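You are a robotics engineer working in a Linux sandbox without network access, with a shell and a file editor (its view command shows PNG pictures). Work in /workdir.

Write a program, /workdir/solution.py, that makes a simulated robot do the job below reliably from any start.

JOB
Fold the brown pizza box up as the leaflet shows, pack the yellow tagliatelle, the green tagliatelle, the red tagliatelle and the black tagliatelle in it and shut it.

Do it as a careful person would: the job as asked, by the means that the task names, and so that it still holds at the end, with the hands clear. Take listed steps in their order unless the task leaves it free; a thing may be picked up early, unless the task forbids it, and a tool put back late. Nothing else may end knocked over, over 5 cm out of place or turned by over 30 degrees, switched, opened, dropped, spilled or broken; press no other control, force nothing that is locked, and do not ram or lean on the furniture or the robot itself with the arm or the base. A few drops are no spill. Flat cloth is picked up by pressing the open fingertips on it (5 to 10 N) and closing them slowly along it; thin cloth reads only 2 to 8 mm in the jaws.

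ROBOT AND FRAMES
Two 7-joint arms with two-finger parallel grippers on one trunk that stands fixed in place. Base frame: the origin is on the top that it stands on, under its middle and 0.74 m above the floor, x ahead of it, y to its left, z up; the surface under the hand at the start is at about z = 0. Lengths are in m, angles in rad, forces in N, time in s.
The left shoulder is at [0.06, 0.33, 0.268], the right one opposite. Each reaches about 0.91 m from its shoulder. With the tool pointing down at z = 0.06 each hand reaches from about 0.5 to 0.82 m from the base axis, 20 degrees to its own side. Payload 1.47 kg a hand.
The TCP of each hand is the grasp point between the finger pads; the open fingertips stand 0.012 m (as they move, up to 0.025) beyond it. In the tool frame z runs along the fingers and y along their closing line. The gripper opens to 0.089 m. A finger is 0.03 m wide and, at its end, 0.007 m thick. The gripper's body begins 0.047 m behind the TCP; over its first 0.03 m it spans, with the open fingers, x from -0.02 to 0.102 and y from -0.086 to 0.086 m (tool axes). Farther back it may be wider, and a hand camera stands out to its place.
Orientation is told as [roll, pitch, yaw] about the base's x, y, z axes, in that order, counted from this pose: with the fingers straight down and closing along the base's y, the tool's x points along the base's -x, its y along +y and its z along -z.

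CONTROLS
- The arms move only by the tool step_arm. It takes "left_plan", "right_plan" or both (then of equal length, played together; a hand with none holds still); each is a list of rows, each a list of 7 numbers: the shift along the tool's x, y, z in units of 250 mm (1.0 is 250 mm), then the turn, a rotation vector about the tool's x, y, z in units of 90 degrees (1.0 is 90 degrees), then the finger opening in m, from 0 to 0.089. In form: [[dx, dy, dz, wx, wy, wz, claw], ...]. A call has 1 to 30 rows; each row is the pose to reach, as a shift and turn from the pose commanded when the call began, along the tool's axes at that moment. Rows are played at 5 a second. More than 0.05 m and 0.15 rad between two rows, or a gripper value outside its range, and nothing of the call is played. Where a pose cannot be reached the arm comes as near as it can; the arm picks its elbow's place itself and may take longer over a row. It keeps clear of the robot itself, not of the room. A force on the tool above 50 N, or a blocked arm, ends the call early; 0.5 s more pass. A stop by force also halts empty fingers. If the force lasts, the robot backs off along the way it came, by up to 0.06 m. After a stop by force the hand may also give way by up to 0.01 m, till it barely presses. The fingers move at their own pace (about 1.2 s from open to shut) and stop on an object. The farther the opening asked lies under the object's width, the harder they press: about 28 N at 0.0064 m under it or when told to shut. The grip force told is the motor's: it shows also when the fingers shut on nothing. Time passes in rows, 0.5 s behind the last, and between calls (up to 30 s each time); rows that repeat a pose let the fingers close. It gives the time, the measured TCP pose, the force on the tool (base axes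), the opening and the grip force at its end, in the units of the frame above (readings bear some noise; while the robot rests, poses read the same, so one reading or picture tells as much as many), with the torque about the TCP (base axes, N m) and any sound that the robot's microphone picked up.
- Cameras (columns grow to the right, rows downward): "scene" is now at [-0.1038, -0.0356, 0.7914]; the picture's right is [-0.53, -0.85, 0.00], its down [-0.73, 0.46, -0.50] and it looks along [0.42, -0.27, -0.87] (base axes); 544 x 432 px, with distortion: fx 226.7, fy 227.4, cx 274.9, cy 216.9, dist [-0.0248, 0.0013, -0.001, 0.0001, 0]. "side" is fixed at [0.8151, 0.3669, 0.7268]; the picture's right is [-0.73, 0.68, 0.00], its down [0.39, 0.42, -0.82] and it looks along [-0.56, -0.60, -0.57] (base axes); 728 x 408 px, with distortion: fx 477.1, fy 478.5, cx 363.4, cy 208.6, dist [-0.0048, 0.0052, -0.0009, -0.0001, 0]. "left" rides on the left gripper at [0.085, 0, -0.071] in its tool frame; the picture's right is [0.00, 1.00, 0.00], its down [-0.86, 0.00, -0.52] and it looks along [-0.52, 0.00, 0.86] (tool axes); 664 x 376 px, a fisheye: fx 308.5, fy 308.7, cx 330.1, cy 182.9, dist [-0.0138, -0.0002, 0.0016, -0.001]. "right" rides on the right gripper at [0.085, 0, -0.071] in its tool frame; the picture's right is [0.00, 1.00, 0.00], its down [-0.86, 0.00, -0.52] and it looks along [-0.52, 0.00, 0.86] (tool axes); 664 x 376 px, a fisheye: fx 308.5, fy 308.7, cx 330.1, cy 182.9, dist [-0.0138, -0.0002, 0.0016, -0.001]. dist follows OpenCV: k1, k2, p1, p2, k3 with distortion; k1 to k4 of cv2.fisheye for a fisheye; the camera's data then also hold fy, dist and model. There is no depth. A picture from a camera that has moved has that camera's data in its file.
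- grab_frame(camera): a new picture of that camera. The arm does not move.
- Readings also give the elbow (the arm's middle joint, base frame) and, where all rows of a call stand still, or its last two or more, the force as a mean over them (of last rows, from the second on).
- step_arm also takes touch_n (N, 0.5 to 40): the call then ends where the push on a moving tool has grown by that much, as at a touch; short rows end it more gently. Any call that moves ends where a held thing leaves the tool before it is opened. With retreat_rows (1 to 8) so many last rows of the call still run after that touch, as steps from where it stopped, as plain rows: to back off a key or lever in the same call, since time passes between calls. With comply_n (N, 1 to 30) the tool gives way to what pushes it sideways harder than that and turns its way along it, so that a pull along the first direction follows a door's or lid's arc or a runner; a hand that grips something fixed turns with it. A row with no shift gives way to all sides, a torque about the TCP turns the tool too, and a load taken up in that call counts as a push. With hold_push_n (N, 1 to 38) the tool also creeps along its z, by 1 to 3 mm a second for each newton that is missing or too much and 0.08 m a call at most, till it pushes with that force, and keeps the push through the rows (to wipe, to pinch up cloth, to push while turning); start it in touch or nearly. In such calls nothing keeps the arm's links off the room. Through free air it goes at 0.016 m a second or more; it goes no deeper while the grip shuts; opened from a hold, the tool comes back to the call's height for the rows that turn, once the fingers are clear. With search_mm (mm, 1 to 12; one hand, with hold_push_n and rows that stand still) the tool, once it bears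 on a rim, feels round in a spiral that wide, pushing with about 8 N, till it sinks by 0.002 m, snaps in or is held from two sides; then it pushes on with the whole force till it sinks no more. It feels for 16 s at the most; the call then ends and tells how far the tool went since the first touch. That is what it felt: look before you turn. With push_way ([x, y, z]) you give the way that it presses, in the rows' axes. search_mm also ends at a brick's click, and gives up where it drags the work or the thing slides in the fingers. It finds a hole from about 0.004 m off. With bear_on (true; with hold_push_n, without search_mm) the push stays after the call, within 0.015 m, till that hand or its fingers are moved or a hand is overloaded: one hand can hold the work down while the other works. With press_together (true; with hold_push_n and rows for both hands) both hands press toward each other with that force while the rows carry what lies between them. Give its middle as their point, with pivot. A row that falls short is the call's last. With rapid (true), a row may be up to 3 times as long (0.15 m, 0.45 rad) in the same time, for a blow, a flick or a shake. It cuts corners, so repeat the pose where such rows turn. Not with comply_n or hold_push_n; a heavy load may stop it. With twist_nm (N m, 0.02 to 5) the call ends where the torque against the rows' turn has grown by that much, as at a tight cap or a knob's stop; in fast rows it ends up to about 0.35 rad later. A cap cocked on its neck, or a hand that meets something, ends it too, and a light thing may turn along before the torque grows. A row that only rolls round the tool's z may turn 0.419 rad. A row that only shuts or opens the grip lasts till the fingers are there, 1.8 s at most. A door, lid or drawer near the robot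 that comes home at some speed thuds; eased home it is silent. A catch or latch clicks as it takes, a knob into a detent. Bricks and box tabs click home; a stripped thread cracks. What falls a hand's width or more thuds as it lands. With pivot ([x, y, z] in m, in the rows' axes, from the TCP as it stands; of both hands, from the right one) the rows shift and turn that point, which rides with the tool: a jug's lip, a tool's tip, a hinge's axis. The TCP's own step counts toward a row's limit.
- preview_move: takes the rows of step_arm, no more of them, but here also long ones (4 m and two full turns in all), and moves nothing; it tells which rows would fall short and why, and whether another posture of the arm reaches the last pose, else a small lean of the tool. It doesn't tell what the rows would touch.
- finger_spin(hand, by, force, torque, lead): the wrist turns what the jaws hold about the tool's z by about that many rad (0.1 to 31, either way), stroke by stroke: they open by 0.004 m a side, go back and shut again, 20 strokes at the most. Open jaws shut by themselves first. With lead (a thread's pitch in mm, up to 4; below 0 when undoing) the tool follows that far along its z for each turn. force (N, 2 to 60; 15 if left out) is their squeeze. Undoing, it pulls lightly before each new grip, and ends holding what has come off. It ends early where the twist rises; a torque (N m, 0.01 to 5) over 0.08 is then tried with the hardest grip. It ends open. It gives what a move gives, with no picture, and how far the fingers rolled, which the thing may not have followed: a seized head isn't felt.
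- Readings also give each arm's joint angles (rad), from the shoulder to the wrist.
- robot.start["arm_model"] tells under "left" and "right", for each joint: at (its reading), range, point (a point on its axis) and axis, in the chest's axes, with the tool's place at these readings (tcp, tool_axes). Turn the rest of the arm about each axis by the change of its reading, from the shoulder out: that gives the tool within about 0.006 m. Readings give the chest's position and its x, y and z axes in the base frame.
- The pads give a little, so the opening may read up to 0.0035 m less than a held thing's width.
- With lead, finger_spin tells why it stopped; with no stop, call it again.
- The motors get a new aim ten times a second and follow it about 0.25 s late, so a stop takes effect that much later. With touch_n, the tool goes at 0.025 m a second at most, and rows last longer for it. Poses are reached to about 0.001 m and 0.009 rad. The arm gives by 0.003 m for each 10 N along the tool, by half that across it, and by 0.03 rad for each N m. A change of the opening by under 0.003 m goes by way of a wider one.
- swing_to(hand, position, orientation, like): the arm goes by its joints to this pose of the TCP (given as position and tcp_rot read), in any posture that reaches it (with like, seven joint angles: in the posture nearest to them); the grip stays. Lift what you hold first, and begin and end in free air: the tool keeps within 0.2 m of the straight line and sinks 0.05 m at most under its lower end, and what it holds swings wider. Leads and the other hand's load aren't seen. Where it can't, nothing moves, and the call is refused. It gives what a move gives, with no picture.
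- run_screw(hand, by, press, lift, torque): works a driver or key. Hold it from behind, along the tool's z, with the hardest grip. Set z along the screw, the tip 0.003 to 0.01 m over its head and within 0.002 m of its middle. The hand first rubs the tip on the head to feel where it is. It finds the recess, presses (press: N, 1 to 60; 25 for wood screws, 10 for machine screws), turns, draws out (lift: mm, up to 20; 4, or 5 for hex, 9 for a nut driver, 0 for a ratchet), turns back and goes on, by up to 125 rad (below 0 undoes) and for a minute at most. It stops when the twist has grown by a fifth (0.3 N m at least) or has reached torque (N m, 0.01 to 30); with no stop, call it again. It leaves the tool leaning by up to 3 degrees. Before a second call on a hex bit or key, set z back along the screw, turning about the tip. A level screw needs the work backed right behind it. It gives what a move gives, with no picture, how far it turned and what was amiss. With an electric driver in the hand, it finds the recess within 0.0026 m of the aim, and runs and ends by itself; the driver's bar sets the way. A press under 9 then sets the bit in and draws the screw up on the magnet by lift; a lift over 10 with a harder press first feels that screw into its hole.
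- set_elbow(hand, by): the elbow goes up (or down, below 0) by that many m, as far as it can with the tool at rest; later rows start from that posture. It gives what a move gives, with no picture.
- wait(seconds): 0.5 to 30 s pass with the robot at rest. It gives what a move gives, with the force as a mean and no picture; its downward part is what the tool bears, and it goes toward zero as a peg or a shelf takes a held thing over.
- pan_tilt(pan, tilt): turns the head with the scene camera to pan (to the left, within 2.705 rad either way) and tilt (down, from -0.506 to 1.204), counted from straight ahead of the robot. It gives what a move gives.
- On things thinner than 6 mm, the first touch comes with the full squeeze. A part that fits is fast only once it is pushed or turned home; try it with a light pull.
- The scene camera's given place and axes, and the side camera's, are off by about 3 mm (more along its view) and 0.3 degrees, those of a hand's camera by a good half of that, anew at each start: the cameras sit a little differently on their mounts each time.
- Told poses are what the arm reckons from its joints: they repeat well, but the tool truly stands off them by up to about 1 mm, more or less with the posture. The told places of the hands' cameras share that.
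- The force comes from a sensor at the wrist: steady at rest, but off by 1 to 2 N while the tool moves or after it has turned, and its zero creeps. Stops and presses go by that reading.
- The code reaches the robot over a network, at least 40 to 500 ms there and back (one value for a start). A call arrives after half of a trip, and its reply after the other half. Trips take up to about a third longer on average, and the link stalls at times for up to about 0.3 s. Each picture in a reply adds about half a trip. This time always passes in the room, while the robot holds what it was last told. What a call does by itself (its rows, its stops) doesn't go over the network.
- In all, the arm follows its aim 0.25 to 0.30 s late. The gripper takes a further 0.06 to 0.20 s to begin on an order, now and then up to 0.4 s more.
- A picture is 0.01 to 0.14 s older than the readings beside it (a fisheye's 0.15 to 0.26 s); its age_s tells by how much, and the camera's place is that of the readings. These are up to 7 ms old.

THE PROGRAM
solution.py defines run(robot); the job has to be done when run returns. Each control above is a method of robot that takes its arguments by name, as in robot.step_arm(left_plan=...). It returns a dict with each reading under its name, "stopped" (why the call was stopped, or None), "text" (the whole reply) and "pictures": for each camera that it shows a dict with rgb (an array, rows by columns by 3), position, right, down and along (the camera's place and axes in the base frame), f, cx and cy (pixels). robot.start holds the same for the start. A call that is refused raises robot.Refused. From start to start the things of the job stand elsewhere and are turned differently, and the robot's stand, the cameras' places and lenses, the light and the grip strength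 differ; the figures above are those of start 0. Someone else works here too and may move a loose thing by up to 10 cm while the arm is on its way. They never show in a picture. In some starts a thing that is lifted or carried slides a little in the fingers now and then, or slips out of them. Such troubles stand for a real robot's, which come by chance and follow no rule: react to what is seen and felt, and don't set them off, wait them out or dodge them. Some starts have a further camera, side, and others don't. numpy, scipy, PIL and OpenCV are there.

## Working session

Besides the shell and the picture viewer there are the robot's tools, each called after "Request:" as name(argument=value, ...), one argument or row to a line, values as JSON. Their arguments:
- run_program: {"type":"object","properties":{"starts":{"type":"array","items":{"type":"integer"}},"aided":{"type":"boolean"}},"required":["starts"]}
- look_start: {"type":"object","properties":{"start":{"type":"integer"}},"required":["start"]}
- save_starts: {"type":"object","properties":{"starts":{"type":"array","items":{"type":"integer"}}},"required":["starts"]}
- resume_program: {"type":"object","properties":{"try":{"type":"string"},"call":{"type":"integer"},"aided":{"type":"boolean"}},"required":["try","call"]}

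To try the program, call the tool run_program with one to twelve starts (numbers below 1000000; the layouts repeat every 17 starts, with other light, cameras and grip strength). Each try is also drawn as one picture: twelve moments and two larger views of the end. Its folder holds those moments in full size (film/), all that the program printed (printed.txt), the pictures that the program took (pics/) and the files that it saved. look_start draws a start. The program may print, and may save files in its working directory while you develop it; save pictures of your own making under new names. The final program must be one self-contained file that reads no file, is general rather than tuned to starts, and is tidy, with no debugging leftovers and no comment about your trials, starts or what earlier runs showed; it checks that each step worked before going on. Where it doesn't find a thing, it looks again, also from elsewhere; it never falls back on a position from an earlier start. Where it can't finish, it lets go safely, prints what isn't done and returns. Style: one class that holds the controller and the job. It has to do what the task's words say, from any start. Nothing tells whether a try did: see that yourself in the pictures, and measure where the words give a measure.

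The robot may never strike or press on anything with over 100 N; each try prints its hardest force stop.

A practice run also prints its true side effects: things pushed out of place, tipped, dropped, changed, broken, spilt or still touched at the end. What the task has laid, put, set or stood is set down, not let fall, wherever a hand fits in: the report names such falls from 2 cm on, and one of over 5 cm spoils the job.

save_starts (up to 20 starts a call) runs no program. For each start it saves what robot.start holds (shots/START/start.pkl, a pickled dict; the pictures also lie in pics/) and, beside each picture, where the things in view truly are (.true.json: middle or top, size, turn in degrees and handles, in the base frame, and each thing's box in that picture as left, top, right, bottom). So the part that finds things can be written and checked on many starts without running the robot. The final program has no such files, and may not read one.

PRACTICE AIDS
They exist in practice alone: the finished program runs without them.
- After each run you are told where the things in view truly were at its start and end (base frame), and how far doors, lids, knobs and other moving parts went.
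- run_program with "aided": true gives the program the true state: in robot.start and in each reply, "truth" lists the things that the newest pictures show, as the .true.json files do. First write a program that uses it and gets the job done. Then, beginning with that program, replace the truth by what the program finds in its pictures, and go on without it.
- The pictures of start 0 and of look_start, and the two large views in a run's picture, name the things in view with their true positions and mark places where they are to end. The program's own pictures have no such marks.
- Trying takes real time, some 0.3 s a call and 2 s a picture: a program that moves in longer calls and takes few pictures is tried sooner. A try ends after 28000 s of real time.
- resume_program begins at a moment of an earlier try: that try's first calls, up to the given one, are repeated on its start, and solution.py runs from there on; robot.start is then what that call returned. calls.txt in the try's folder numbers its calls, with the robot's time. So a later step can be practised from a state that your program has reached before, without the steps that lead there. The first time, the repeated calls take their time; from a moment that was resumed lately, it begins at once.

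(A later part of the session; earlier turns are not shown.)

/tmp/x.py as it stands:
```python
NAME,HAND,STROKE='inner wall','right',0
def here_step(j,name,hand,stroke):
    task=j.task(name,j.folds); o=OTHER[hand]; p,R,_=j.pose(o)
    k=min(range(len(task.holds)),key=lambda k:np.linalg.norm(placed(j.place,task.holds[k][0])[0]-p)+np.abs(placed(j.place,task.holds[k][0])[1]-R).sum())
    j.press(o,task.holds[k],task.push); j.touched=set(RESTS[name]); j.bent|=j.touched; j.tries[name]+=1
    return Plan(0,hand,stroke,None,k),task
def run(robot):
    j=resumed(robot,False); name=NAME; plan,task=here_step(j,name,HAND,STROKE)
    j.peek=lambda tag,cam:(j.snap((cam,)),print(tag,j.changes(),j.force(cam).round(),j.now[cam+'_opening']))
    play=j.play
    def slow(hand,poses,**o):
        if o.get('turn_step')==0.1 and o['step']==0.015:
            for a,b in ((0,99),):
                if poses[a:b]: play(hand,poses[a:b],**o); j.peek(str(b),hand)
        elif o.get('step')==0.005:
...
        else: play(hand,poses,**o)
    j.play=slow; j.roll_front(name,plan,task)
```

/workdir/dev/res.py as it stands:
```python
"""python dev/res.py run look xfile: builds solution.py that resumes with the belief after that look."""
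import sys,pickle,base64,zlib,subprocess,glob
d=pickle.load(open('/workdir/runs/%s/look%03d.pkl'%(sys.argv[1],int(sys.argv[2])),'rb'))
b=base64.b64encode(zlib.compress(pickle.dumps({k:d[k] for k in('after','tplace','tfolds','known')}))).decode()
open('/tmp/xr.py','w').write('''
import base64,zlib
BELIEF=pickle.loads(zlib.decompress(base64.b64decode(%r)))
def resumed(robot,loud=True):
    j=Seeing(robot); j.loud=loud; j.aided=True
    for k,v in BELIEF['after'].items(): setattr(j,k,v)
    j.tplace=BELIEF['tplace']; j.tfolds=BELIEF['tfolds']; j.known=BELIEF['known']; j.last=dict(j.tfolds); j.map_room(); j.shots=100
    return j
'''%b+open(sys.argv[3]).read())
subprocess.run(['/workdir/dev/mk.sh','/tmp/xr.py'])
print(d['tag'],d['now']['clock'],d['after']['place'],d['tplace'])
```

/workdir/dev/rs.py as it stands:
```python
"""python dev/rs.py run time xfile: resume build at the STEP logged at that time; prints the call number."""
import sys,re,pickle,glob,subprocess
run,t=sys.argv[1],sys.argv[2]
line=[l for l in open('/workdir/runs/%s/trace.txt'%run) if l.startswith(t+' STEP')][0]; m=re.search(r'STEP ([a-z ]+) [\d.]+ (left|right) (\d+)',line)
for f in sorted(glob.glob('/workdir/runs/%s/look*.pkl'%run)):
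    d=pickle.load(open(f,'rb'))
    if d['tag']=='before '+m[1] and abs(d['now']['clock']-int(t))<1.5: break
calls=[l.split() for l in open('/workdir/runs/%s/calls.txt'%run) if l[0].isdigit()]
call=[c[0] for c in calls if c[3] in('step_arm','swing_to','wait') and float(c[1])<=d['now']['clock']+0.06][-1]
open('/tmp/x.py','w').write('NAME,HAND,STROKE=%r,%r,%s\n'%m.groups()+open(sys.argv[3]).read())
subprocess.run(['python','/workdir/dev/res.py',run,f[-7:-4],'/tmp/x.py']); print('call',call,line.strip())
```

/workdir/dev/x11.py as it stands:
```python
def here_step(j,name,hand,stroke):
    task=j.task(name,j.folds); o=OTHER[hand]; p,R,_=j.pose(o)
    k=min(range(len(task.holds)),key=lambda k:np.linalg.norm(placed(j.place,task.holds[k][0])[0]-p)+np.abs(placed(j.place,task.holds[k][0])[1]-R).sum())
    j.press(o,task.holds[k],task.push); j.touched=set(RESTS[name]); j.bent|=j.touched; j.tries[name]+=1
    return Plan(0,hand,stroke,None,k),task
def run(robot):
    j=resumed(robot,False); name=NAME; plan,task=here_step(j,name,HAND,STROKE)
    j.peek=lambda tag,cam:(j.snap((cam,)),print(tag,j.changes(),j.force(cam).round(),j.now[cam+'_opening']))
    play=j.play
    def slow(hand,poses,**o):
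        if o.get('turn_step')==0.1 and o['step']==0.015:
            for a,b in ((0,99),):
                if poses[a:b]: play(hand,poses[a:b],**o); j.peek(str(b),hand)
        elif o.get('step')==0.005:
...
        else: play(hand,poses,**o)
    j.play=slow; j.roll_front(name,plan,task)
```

Request:
resume_program(
  try="067_start110",
  call=225,
  aided=true,
)

```text
start 110: the program ran to its end; ended at 437 s after 50 calls; force stops 0; side effects: none; picture: runs/068_start110/film.png
truly, at the start (base frame, m): brown pizza box middle [0.137, -0.142, 0.002], turned -2.0 degrees; yellow tagliatelle middle [0.383, -0.482, 0.014], turned 65.0 degrees; brown pizza box inside top [0.137, -0.14, 0.003], turned -2.0 degrees; green tagliatelle middle [0.509, -0.612, 0.014], turned 36.0 degrees; red tagliatelle middle [0.211, -0.48, 0.026], turned 164.0 degrees; black tagliatelle middle [0.202, -0.567, 0.026], turned -156.0 degrees; leaflet middle [0.41, -0.141, 0.133], turned -83.0 degrees; brown pizza box right back ear middle [0.26, -0.024, 0.002], turned to 0.0 degrees (shut 90.0, open 0.0); brown pizza box right lid wing middle [0.255, 0.098, 0.002], turned to 0.0 degrees (shut 90.0, open 0.0); brown pizza box right side middle [0.255, -0.147, 0.002], turned to 0.0 degrees (shut 90.0, open 0.0); pasta board middle [0.157, -0.518, 0.006], turned -96.0 degrees; brown pizza box back wall middle [0.142, -0.019, 0.002], turned to -0.0 degrees (shut 90.0, open 0.0); brown pizza box lid middle [0.147, 0.099, 0.002], turned to 0.0 degrees (shut 90.0, open 0.0); brown pizza box right front ear middle [0.25, -0.269, 0.002], turned to -0.0 degrees (shut 90.0, open 0.0); crumb tray middle [0.37, -0.62, 0.01], turned -3.0 degrees; brown pizza box lid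 flap middle [0.152, 0.213, 0.002], turned to 0.0 degrees (shut 90.0, open 0.0)
truly, at the end (base frame, m): brown pizza box middle [0.278, 0.195, 0.002], turned -68.0 degrees; yellow tagliatelle middle [0.383, -0.482, 0.014], turned 65.0 degrees; brown pizza box inside top [0.279, 0.196, 0.003], turned -68.0 degrees; green tagliatelle middle [0.509, -0.612, 0.014], turned 36.0 degrees; red tagliatelle middle [0.211, -0.48, 0.026], turned 164.0 degrees; black tagliatelle middle [0.202, -0.567, 0.026], turned -156.0 degrees; brown pizza box wall top middle [0.191, 0.161, 0.055], turned to 79.7 degrees (shut 90.0, open 0.0); brown pizza box inner wall middle [0.194, 0.162, 0.03], turned to 99.4 degrees (shut 90.0, open 0.0); brown pizza box front wall middle [0.188, 0.159, 0.028], turned to 89.6 degrees (shut 90.0, open 0.0); brown pizza box right front ear middle [0.214, 0.102, 0.029], turned to 89.6 degrees (shut 90.0, open 0.0); brown pizza box left back ear middle [0.345, 0.29, 0.029], turned to 81.8 degrees (shut 90.0, open 0.0); brown pizza box left front ear middle [0.168, 0.219, 0.029], turned to 89.6 degrees (shut 90.0, open 0.0); brown pizza box right back ear middle [0.39, 0.173, 0.029], turned to 85.7 degrees (shut 90.0, open 0.0); brown pizza box back wall middle [0.392, 0.241, 0.002], turned to 0.0 degrees (shut 90.0, open 0.0); brown pizza box left side middle [0.244, 0.281, 0.028], turned to 88.8 degrees (shut 90.0, open 0.0); brown pizza box right side middle [0.312, 0.11, 0.028], turned to 88.8 degrees (shut 90.0, open 0.0)
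truly, parts that move: brown pizza box right back ear turns from 90 (shut) to 0 (open) degrees: 0 at the start, -25 to 164 on the way, 85.7 at the end; brown pizza box right lid wing turns from 90 (shut) to 0 (open) degrees: 0 at the start, 0 to 0.1 on the way, 0.1 at the end; brown pizza box right side turns from 90 (shut) to 0 (open) degrees: 0 at the start, 0 to 146.8 on the way, 88.8 at the end; brown pizza box back wall turns from 90 (shut) to 0 (open) degrees: -0 at the start, -0.2 to 0.3 on the way, 0 at the end; brown pizza box lid turns from 90 (shut) to 0 (open) degrees: 0 at the start, -0.3 to 0.2 on the way, 0.1 at the end; brown pizza box right front ear turns from 90 (shut) to 0 (open) degrees: -0 at the start, -24.7 to 158 on the way, 89.6 at the end; brown pizza box lid flap turns from 90 (shut) to 0 (open) degrees: 0 at the start, 0 to 0 on the way, 0 at the end; brown pizza box front wall turns from 90 (shut) to 0 (open) degrees: -0 at the start, -0.2 to 90.5 on the way, 89.6 at the end
99 FW=59 WT=15 IW=84 RFE=82 RBE=86 LS=88 LFE=86 [ 0. -0.  4.] 0.0
roll  [ 0. -0.  4.] 0.0
99 FW=53 WT=10 IW=100 [-2. -4.  5.] 0.031
roll  [-2. -4.  5.] 0.031
t1 FW=79 IW=86 RFE=87 LFE=88 [-2. -3.  6.] 0.031
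t2 FW=85 IW=96 RFE=91 [ 1. -2.  9.] 0.0302
t3 FW=89 WT=12 IW=116 RS=84 RFE=90 [2. 2. 5.] 0.0299
t4 WT=14 IW=121 [ 2. -0.  7.] 0.0299
t5 WT=20 IW=124 [ 3. -3. 13.] 0.0274
t99 WT=49 RS=87 LFE=90 [2. 2. 5.] 0.0133
roll WT=52 [2. 2. 5.] 0.0133
click WT=81 IW=100 [ 2. -4. 38.] 0.0104
```

```bash
cd /workdir; python dev/rs.py 067_start116 335 dev/x11.py
```

```text
before inner wall 334.8 [ 0.24020382  0.19036445 -0.00366443] [ 0.24        0.189      -0.00745765]
call 218 335 STEP inner wall 2.83 right 3 [0.027 0.071 0.03 ]
```

Request:
resume_program(
  try="067_start116",
  call=218,
  aided=true,
)

```text
start 116: the program crashed; ended at 366 s after 26 calls; force stops 1, the hardest at 50 N; side effects: tasting box is still touched; tasting box front is still touched; tasting box inner is still touched; picture: runs/069_start116/film.png
truly, at the start (base frame, m): brown pizza box middle [0.061, 0.166, 0.002], turned -6.0 degrees; yellow tagliatelle middle [0.545, -0.12, 0.014], turned 92.0 degrees; brown pizza box inside top [0.061, 0.168, 0.003], turned -6.0 degrees; green tagliatelle middle [0.536, -0.273, 0.014], turned 26.0 degrees; red tagliatelle middle [0.191, -0.137, 0.026], turned 173.0 degrees; black tagliatelle middle [0.196, -0.225, 0.026], turned -147.0 degrees; leaflet middle [0.48, 0.202, 0.133], turned -88.0 degrees; crumb tray middle [0.37, -0.32, 0.01], turned -3.0 degrees; brown pizza box right side middle [0.179, 0.154, 0.002], turned to 0.0 degrees (shut 90.0, open 0.0); brown pizza box right back ear middle [0.19, 0.276, 0.002], turned to 0.0 degrees (shut 90.0, open 0.0); brown pizza box right front ear middle [0.166, 0.032, 0.002], turned to -0.0 degrees (shut 90.0, open 0.0); pasta board middle [0.144, -0.183, 0.006], turned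 -87.0 degrees
truly, at the end (base frame, m): brown pizza box middle [0.24, 0.191, 0.002], turned -1.0 degrees; yellow tagliatelle middle [0.548, -0.149, 0.014], turned 79.0 degrees; brown pizza box inside top [0.24, 0.193, 0.003], turned -1.0 degrees; green tagliatelle middle [0.536, -0.273, 0.014], turned 26.0 degrees; red tagliatelle middle [0.191, -0.137, 0.026], turned 173.0 degrees; black tagliatelle middle [0.196, -0.225, 0.026], turned -147.0 degrees; brown pizza box wall top middle [0.239, 0.098, 0.058], turned to 9.1 degrees (shut 90.0, open 0.0); brown pizza box inner wall middle [0.24, 0.125, 0.057], turned to 86.7 degrees (shut 90.0, open 0.0); brown pizza box right back ear middle [0.308, 0.289, 0.031], turned to 79.1 degrees (shut 90.0, open 0.0); brown pizza box front wall middle [0.239, 0.096, 0.028], turned to 93.0 degrees (shut 90.0, open 0.0); brown pizza box back wall middle [0.242, 0.315, 0.002], turned to 0.1 degrees (shut 90.0, open 0.0); brown pizza box right front ear middle [0.31, 0.113, 0.031], turned to 121.6 degrees (shut 90.0, open 0.0); brown pizza box left front ear middle [0.17, 0.114, 0.031], turned to 120.9 degrees (shut 90.0, open 0.0); brown pizza box right side middle [0.335, 0.19, 0.028], turned to 82.9 degrees (shut 90.0, open 0.0); brown pizza box left back ear middle [0.175, 0.29, 0.031], turned to 80.3 degrees (shut 90.0, open 0.0); brown pizza box left side middle [0.146, 0.192, 0.028], turned to 82.7 degrees (shut 90.0, open 0.0)
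truly, parts that move: brown pizza box right side turns from 90 (shut) to 0 (open) degrees: 0 at the start, 0 to 148.1 on the way, 82.9 at the end; brown pizza box right back ear turns from 90 (shut) to 0 (open) degrees: 0 at the start, -27.8 to 155.8 on the way, 79.1 at the end; brown pizza box right front ear turns from 90 (shut) to 0 (open) degrees: -0 at the start, -27.8 to 160.9 on the way, 121.6 at the end; brown pizza box right lid wing turns from 90 (shut) to 0 (open) degrees: 0 at the start, 0 to 0.1 on the way, 0.1 at the end; brown pizza box lid turns from 90 (shut) to 0 (open) degrees: 0 at the start, -0.2 to 0.1 on the way, -0 at the end; brown pizza box lid flap turns from 90 (shut) to 0 (open) degrees: 0 at the start, 0 to 0.4 on the way, 0.4 at the end; brown pizza box back wall turns from 90 (shut) to 0 (open) degrees: -0 at the start, -0.1 to 0.6 on the way, 0.1 at the end; brown pizza box left lid wing turns from 90 (shut) to 0 (open) degrees: 0 at the start, 0 to 0.6 on the way, 0.6 at the end
99 FW=58 WT=14 IW=84 RS=84 RFE=84 [-0. -3.  3.] 0.0
roll  [-0. -3.  3.] 0.0
99 FW=56 WT=10 IW=93 LFE=86 [ 1. -4.  7.] 0.032
roll  [ 1. -4.  7.] 0.032
t1 FW=80 IW=85 RFE=88 LS=74 LFE=103 [-0. -2.  2.] 0.0312
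t2 FW=87 LS=78 LFE=112 [-0.  1. 14.] 0.0316
t3 FW=94 RS=82 RFE=123 LS=82 LFE=123 [ 1.  2. 25.] 0.0324
t4 WT=13 IW=82 [-0. -4. 38.] 0.0376
Traceback (most recent call last):
  File "solution.py", line 2165, in run
    j.play=slow; j.roll_front(name,plan,task)
                 ~~~~~~~~~~~~^^^^^^^^^^^^^^^^
  File "solution.py", line 1505, in roll_front
    self.play(hand, tuck + tuck[-1:] * 2, step=0.005, turn_step=0.04)
    ~~~~~~~~~^^^^^^^^^^^^^^^^^^^^^^^^^^^^^^^^^^^^^^^^^^^^^^^^^^^^^^^^
  File "solution.py", line 2163, in slow
    for a,b in ((0,1),(1,2),(2,3),(3,4),(4,5),(5,99)): play(hand,poses[a:b],**o); j.peek('t'+str(b),hand)
                                                       ~~~~^^^^^^^^^^^^^^^^^^^^^
  File "solution.py", line 1309, in play
    self.move(hand, [placed(self.place, pose) for pose in poses], **options)
    ~~~~~~~~~^^^^^^^^^^^^^^^^^^^^^^^^^^^^^^^^^^^^^^^^^^^^^^^^^^^^^^^^^^^^^^^
  File "solution.py", line 659, in move
    raise Hitch(f"the {hand} arm was stopped")
<run_path>.Hitch: the right arm was stopped
```

```bash
cd /workdir && wc -l src/*.py dev/*.py && cat src/a_head.py
```

```text
   313 src/a_head.py
    80 src/b_kin.py
   198 src/b_see.py
   402 src/c_core.py
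   236 src/d_place.py
   515 src/e_act.py
   222 src/f_see.py
    68 src/g_run.py
   104 dev/aid.py
     8 dev/at.py
   171 dev/d_act_old.py
   289 dev/d_act_v2.py
    11 dev/data.py
    15 dev/e1.py
    23 dev/e2.py
    31 dev/e3.py
    25 dev/e4.py
    19 dev/e5.py
    35 dev/e6.py
     8 dev/e7.py
    27 dev/fake.py
    24 dev/feas.py
    17 dev/fitc.py
    64 dev/kin.py
    38 dev/ld.py
    79 dev/lib0.py
     1 dev/model.py
    14 dev/mont.py
    20 dev/ov.py
    15 dev/res.py
    11 dev/rs.py
    27 dev/st.py
    18 dev/t1.py
    42 dev/t2.py
    16 dev/t3.py
    14 dev/t4.py
    13 dev/t5.py
    15 dev/t6.py
    21 dev/t7.py
    34 dev/vis.py
    45 dev/vt.py
     3 dev/x0.py
     7 dev/x1.py
    18 dev/x10.py
    17 dev/x11.py
    12 dev/x2.py
    28 dev/x3.py
     5 dev/x4.py
    28 dev/x5.py
     8 dev/x6.py
     8 dev/x7.py
    11 dev/x8.py
    15 dev/x9.py
  3488 total
"""Folds a pizza box from its flat blank, packs four pasta nests in it and shuts it.

Lengths are in m. A pose is (TCP, tool axes, opening), a place on the table is (x, y, yaw), and the
box's folds are in degrees from flat. The box frame has its origin under the middle of the base,
y toward the lid and z up.
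"""
import itertools
import re
from collections import Counter, namedtuple

import cv2
import numpy as np
from scipy import linalg, ndimage, sparse
from scipy.spatial.transform import Rotation

HANDS = ("left", "right")
OTHER = {"left": "right", "right": "left"}
X, Y, Z = np.eye(3)
HOME = np.zeros(3)
TOOL_DOWN = np.diag([-1.0, 1.0, -1.0])
WIDE = 0.0888
ELBOW_LIMIT = 2.95

CARD = 0.003
WALL_HEIGHT = 0.0565
HOLD_FORCE = 38
DWELL = 7
# Card springs back, so each kind of flap is bent to the first angle in order to rest at the second.
BENDS = {"side": (158, 88), "ear": (163, 84), "wing": (160, 91), "flap": (115, 66)}
STAGES = (("right side", "left side"),
          ("right front ear", "right back ear", "left back ear", "left front ear"),
          ("inner wall",),
          ("right lid wing", "left lid wing", "lid flap"),
          ("back wall",),
          ("lid",))
RESTS = {name: {name: BENDS[name.split()[-1]][1]} for stage in STAGES for name in stage if name.split()[-1] in BENDS}
RESTS.update({"inner wall": {"front wall": 90, "wall top": 81, "inner wall": 99}, "back wall": {"back wall": 20},
              "lid": {"back wall": 88, "lid": 94, "lid flap": 86}})
EAR_SPLAY = (-5, -20, -33)
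LID_LAG, LID_CLEAR = -38, 0.04
SWEEPS = {"right side": {"right side": 150}, "left side": {"left side": 150},
          "back wall": {"back wall": 88, "lid": LID_LAG}, "lid": {"back wall": 90}}
SLACK = {"side": 12, "ear": 15, "wing": 9, "flap": 15, "wall": 10, "top": 10, "lid": 8}
# What a step may have left behind.
FOLD_GUESSES = [{name: angle} for name in RESTS if name.split()[-1] in BENDS for angle in (0, 25, 45, 65, 85)]
FOLD_GUESSES += [{name: angle} for name in RESTS if "ear" in name for angle in (-20, -45, -70)]
FOLD_GUESSES += [{"back wall": angle} for angle in (0, 12, 25, 35)]
FOLD_GUESSES += [dict(zip(RESTS["inner wall"], angles))
                 for angles in ((0, 0, 0), (0, 0, 30), (10, 0, 50), (29, 1, 56), (48, 3, 66), (50, 40, 68), (90, 81, 99))]
FOLD_GUESSES += [dict(zip(RESTS["lid"], angles)) for angles in (
    *itertools.product((10, 25, 40, 55, 70), (-5, 15, 35, 55), (66,)), (88, 55, 66), (88, 75, 66), (88, 80, 0), (88, 85, 86), (88, 94, 86))]
RIM_WEIGHT, PRIOR, EDGE_NOISE, MOUNT_DRIFT = 25, 60, 0.002, 0.15
CAMERAS = ("left", "right", "scene", "side")
LENS, LENS_TILT = np.array([0.085, 0, -0.071]), 0.544
LOOKOUTS = [(0.3, -0.42), (0.3, 0.2), (0.2, -0.12), (0.48, -0.3), (0.2, -0.6), (0.5, 0.1), (0.3, 0.4), (0.45, -0.55)]
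HEADROOM = 0.29
MOUNT_DOUBT = np.outer([0.6, 0.6, 1, 1], [0.003, 0.003, 0.004, 0.005, 0.005, 0.005]).ravel()
FRONT_EDGE, FRONT_FLAP = np.array([0, -0.1534, 0]), 0.0526
ROLL_GRIPS = list(itertools.product((1, -1), (0, 0.35, -0.35)))
FLAP_TILTS = (0, -0.3, 0.3)
NEST_TILTS = (0, -0.3, 0.3, -0.55, 0.55)
TUCK_GRIPS = list(itertools.product((1, -1), (-0.5, -0.25, 0, 0.25, 0.5), (False, True)))
DRAG_SLIP = 1.27
EASY, HARD = 2.2, 5.0
SQUEEZES = (0.0, 0.01, 0.02)
NEST_GRIP = 0.049
NEST_SPOTS = {"yellow": (0.039, 0.037), "green": (-0.039, 0.037), "red": (0.039, -0.037), "black": (-0.039, -0.037)}
NEST_RADIUS, NEST_HEIGHT, BOARD = 0.027, 0.021, 0.012
LEAFLET = (0.42, 0.193, 0.265)
LEAFLET_LEAN = np.radians(30)

# Tints (log of red and of blue over green), counted from the table's.
TINTS = {"table": (0, 0), "card": (0.33, -0.12), "paper": (0.18, 0.15), "floor": (0.24, 0.04), "tray": (-0.22, -0.08),
         "yellow": (0.36, -0.48), "green": (0.01, -0.38), "red": (0.9, -0.15)}

# The map of the table top.
CELL = 0.01
MAP = np.stack(np.meshgrid(np.arange(-75, 105) * CELL, np.arange(-100, 100) * CELL, 0.0, indexing="ij"), -1)[:, :, 0]

# One of the hands plays one of the strokes while the other presses with one of the holds, if there are any.
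# The sweep is where the card passes.
Task = namedtuple("Task", "strokes holds push sweep handicap hands", defaults=(0.0, HANDS))
Plan = namedtuple("Plan", "cost hand stroke goals hold", defaults=(None,))
Way = namedtuple("Way", "cost stroke posture balls")
# A view is a picture sorted into layers by colour. A sheet is what a view tells about one thing, laid on the table.
View = namedtuple("View", "camera picture layers weight")
Sheet = namedtuple("Sheet", "eye corner cell area rims", defaults=(None,))


class Hitch(Exception):
    """A step could not be carried through."""


def mirrored(points):
    return [(-x, y) for x, y in reversed(points)]


def symmetric(points):
    return points + mirrored(points)


def blank_panels():
    """The blank, lying flat: name -> (parent, point on the crease, way outward, outline)."""
    side = [(91.6, -93.2), (144.6, -93.2), (144.6, 93.2), (91.6, 93.2)]
    back_ear = [(94, 93.2), (142, 93.2), (142, 139), (129, 152), (94, 152)]
    front_ear = [(x, -y) for x, y in reversed(back_ear)]
    wing = [(86.9, 155), (103, 159), (117, 170), (127, 187), (131, 205), (131, 306), (86.9, 324)]
    inner = [(33, -206), (33, -209), (68, -209), (68, -206), (87, -206), (87, -156.7)]
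    panels = {
        "base": (None, (0, 0), X, symmetric([(91.6, -96.5), (91.6, 96.5)])),
        "front wall": ("base", (0, -96.5), -Y, symmetric([(91.6, -150.1), (91.6, -96.5)])),
        "wall top": ("front wall", (0, -150.1), -Y, symmetric([(87, -156.7), (87, -150.1)])),
        "inner wall": ("wall top", (0, -156.7), -Y, symmetric(inner)),
        "back wall": ("base", (0, 96.5), Y, symmetric([(91.6, 96.5), (91.6, 149.7)])),
        "lid": ("back wall", (0, 149.7), Y, symmetric([(86.9, 149.7), (86.9, 333)])),
        "lid flap": ("lid", (0, 333), Y, symmetric([(82, 333), (70, 377)])),
    }
    for name, sign, flip in (("right", 1, list), ("left", -1, mirrored)):
        panels[name + " side"] = ("base", (sign * 91.6, 0), sign * X, flip(side))
        panels[name + " front ear"] = (name + " side", (sign * 118, -93.2), -Y, flip(front_ear))
        panels[name + " back ear"] = (name + " side", (sign * 118, 93.2), Y, flip(back_ear))
        panels[name + " lid wing"] = ("lid", (sign * 86.9, 255), sign * X, flip(wing))

    def metres(points):
        points = np.array(points, float) / 1000
        return np.concatenate([points, np.full(points.shape[:-1] + (1,), CARD / 2)], -1)

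    return {name: (parent, metres(crease), out, metres(outline))
            for name, (parent, crease, out, outline) in panels.items()}


PANELS = blank_panels()
FOLDS = list(PANELS)[1:]

# The robot's fixed parts as capsules: both ends and the radius.
TRUNK = [((0, 0, 0), (0, 0, 0.01), 0.055), ((-0.08, 0, 0.08), (0.06, 0, 0.08), 0.03),
         ((0, 0, 0.1), (-0.1, 0, 0.75), 0.028), ((-0.1, -0.03, 0.78), (-0.1, 0.03, 0.78), 0.07)]


def unit(v):
    v = np.asarray(v, float)
    return v / np.linalg.norm(v, axis=-1, keepdims=True)


def dot(a, b):
    return np.sum(a * b, -1)


def apply(rot, v):
    return (rot @ np.asarray(v, float)[..., None])[..., 0]


def inverse(rot):
    return np.swapaxes(rot, -1, -2)


def wrap(angle):
    return (angle + np.pi) % (2 * np.pi) - np.pi


def turn(axis, angle):
    """Rotation matrices about unit axes; both arguments broadcast."""
    angle = np.asarray(angle, float)[..., None, None]
    cross = np.cross(np.asarray(axis, float)[..., None, :], -np.eye(3))
    return np.eye(3) + np.sin(angle) * cross + (1 - np.cos(angle)) * (cross @ cross)


def angle_about(axis, a, b):
    return np.arctan2(dot(axis, np.cross(a, b)), dot(a, b) - dot(a, axis) * dot(b, axis))


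def turns_meeting(axis, v, w, value):
    """Both angles t for which turn(axis, t) @ v has the given dot product with w (nan if none)."""
    along = dot(axis, v) * dot(axis, w)
    a, b = dot(v, w) - along, dot(np.cross(axis, v), w)
    with np.errstate(invalid="ignore", divide="ignore"):
        spread = np.arccos((value - along) / np.hypot(a, b))
    return np.arctan2(b, a) + np.stack([spread, -spread])


def upright(closing):
    """The tool's axes with the fingers straight down and closing along the given way."""
    return np.column_stack([np.cross(closing, -Z), closing, -Z])


def fingertip(gap):
    """How far the fingertips stand beyond the TCP at this opening."""
    return np.interp(gap, [0, 0.02, 0.04, 0.06, 0.075, 0.089], [0.0242, 0.025, 0.0239, 0.0208, 0.017, 0.012])


def tip_pose(point, rot, gap, finger=0):
    """The pose (TCP, axes, opening) that puts a fingertip's pad side, or the middle of both, at a point."""
    return np.asarray(point, float) - rot @ [0, finger * gap / 2, fingertip(gap)], rot, gap


def touching(point, normal, rot):
    """The pose in which the shut fingertips meet a surface with this normal at a point."""
    return tip_pose(point + rot[:, :2] @ (np.tanh(6 * normal @ rot[:, :2]) * [0.015, 0.007]), rot, 0.0)


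def raised(pose, by):
    return pose[0] + by * Z, pose[1], pose[2]


def placed(place, pose):
    """A pose given in the box frame, for the box at place (x, y, yaw)."""
    rot = turn(Z, place[2])
    return rot @ pose[0] + [place[0], place[1], 0], rot @ pose[1], pose[2]


def seen_from(place, points):
    """Points of the base frame in the frame of a place."""
    return (points - [place[0], place[1], 0]) @ turn(Z, place[2])


def between(poses, step, turn_step):
    """The poses that follow the first one, filled in so that no step is longer than given."""
    out = []
    for (p0, r0, _), (p1, r1, gap) in zip(poses, poses[1:]):
        spin = Rotation.from_matrix(r0.T @ r1).as_rotvec()
        count = max(1, int(np.ceil(max(np.linalg.norm(p1 - p0) / step, np.linalg.norm(spin) / turn_step) - 1e-6)))
        for share in np.arange(1, count + 1) / count:
            out.append((p0 + (p1 - p0) * share, r0 @ Rotation.from_rotvec(spin * share).as_matrix(), gap))
    return out


def panel_frames(place, folds):
    """Each panel's rotation and shift from the flat blank to the base frame."""
    frames = {}
    for name, (parent, crease, out, _) in PANELS.items():
        if parent is None:
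            frames[name] = turn(Z, place[2]), np.array([place[0], place[1], 0.0])
        else:
            rot, shift = frames[parent]
            bend = turn(np.cross(out, Z), np.radians(folds.get(name, 0.0)))
            frames[name] = rot @ bend, shift + rot @ (crease - bend @ crease)
    return frames


def outlines(place, folds):
    """Each panel's corners in the base frame."""
    return {name: PANELS[name][3] @ rot.T + shift for name, (rot, shift) in panel_frames(place, folds).items()}


def subdivided(outline, step):
    """Points along a closed outline, at most a step apart."""
    return np.vstack([np.linspace(a, b, int(np.linalg.norm(b - a) / step) + 1, endpoint=False)
                      for a, b in zip(outline, np.roll(outline, -1, 0))])


def box_gap(place, folds, points, radii, level=0.0):
    """The gap from each set of balls to a level over the table and to the panels that stand up."""
    distance = points[..., 2] - level
    for name, (rot, shift) in panel_frames(place, folds).items():
        outline = PANELS[name][3]
        if (outline @ rot.T + shift)[:, 2].max() > 0.015:
            local = (points - shift) @ rot
            outside = local - np.clip(local, outline.min(0), outline.max(0))
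            distance = np.minimum(distance, np.linalg.norm(outside, axis=-1))
    return (distance - radii).min(-1)


def leaflet_distance(place, points):
    """The distance to the wedge that the leaflet and its stand take up."""
    across, deep, high = np.moveaxis(seen_from(place, points), -1, 0)
    deep = deep + LEAFLET[1] / 2
    face = high * np.sin(LEAFLET_LEAN) - deep * np.cos(LEAFLET_LEAN)
    out = np.stack([np.abs(across) - LEAFLET[0] / 2, np.maximum(face, -deep),
                    np.maximum(high - LEAFLET[2], deep - LEAFLET[1])])
    return np.maximum(np.linalg.norm(np.maximum(out[:2], 0), axis=0) + np.minimum(out[:2].max(0), 0), out[2])


def sample(grid, points, cell=CELL):
    """Values at the given points of a grid that begins at the map's corner."""
    index = np.moveaxis((points - MAP[0, 0]) / cell, -1, 0)[:grid.ndim]
    return ndimage.map_coordinates(grid, index.reshape(grid.ndim, -1), order=1, mode="nearest").reshape(index.shape[1:])


def capsule_distance(points, a, b):
    a, span = np.asarray(a, float), np.subtract(b, a)
    share = np.clip((points - a) @ span / (span @ span), 0, 1)
    return np.linalg.norm(points - a - share[..., None] * span, axis=-1)


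def crowding(gap):
    """The cost of passing something at this distance."""
    return 2.0 * (np.maximum(0, 0.03 - gap) / 0.03) ** 2


def fairly_ranked(costs, groups):
    """The order of some costs, in which no group takes all the first ranks."""
    order = np.lexsort((costs, groups))
    rank = np.arange(len(order)) - np.searchsorted(groups[order], groups[order])
    return order[np.argsort(costs[order] + 0.15 * rank)]


def hand_balls(p, rot, gap):
    """Centres of the balls that cover a hand; their radii are HAND_RADII."""
    gap = np.broadcast_to(gap, p.shape[:-1])[..., None, None]
    local = HAND_BALLS[:, :3] + gap * HAND_BALLS[:, 3:6]
    return p[..., None, :] + local @ inverse(rot)


# Balls over a hand, in the tool frame: centre, its shift for each metre of opening, radius.
HAND_BALLS = np.array(
    [(0, s * 0.002, 0.010, 0, s * 0.5, -0.12, 0.014) for s in (1, -1)]
    + [(0, s * 0.008, -0.018, 0, s * 0.5, -0.12, 0.019) for s in (1, -1)]
    + [(0, s * 0.034, -0.052, 0, s * 0.37, -0.08, 0.021) for s in (1, -1)]
    + [(0, s * 0.022, -0.082, 0, 0, 0, 0.037) for s in (1, -1)]
    + [(0, 0, z, 0, 0, 0, 0.046) for z in (-0.12, -0.16, -0.2)]
    + [(0.089, 0, -0.08, 0, 0, 0, 0.026), (0.055, 0, -0.1, 0, 0, 0, 0.018)])
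HAND_RADII = HAND_BALLS[:, 6]
FINGER_BALLS = np.array(list(itertools.product((-0.009, 0.009), (-1, 1), (-0.005, -0.017, -0.029, -0.041))))
```

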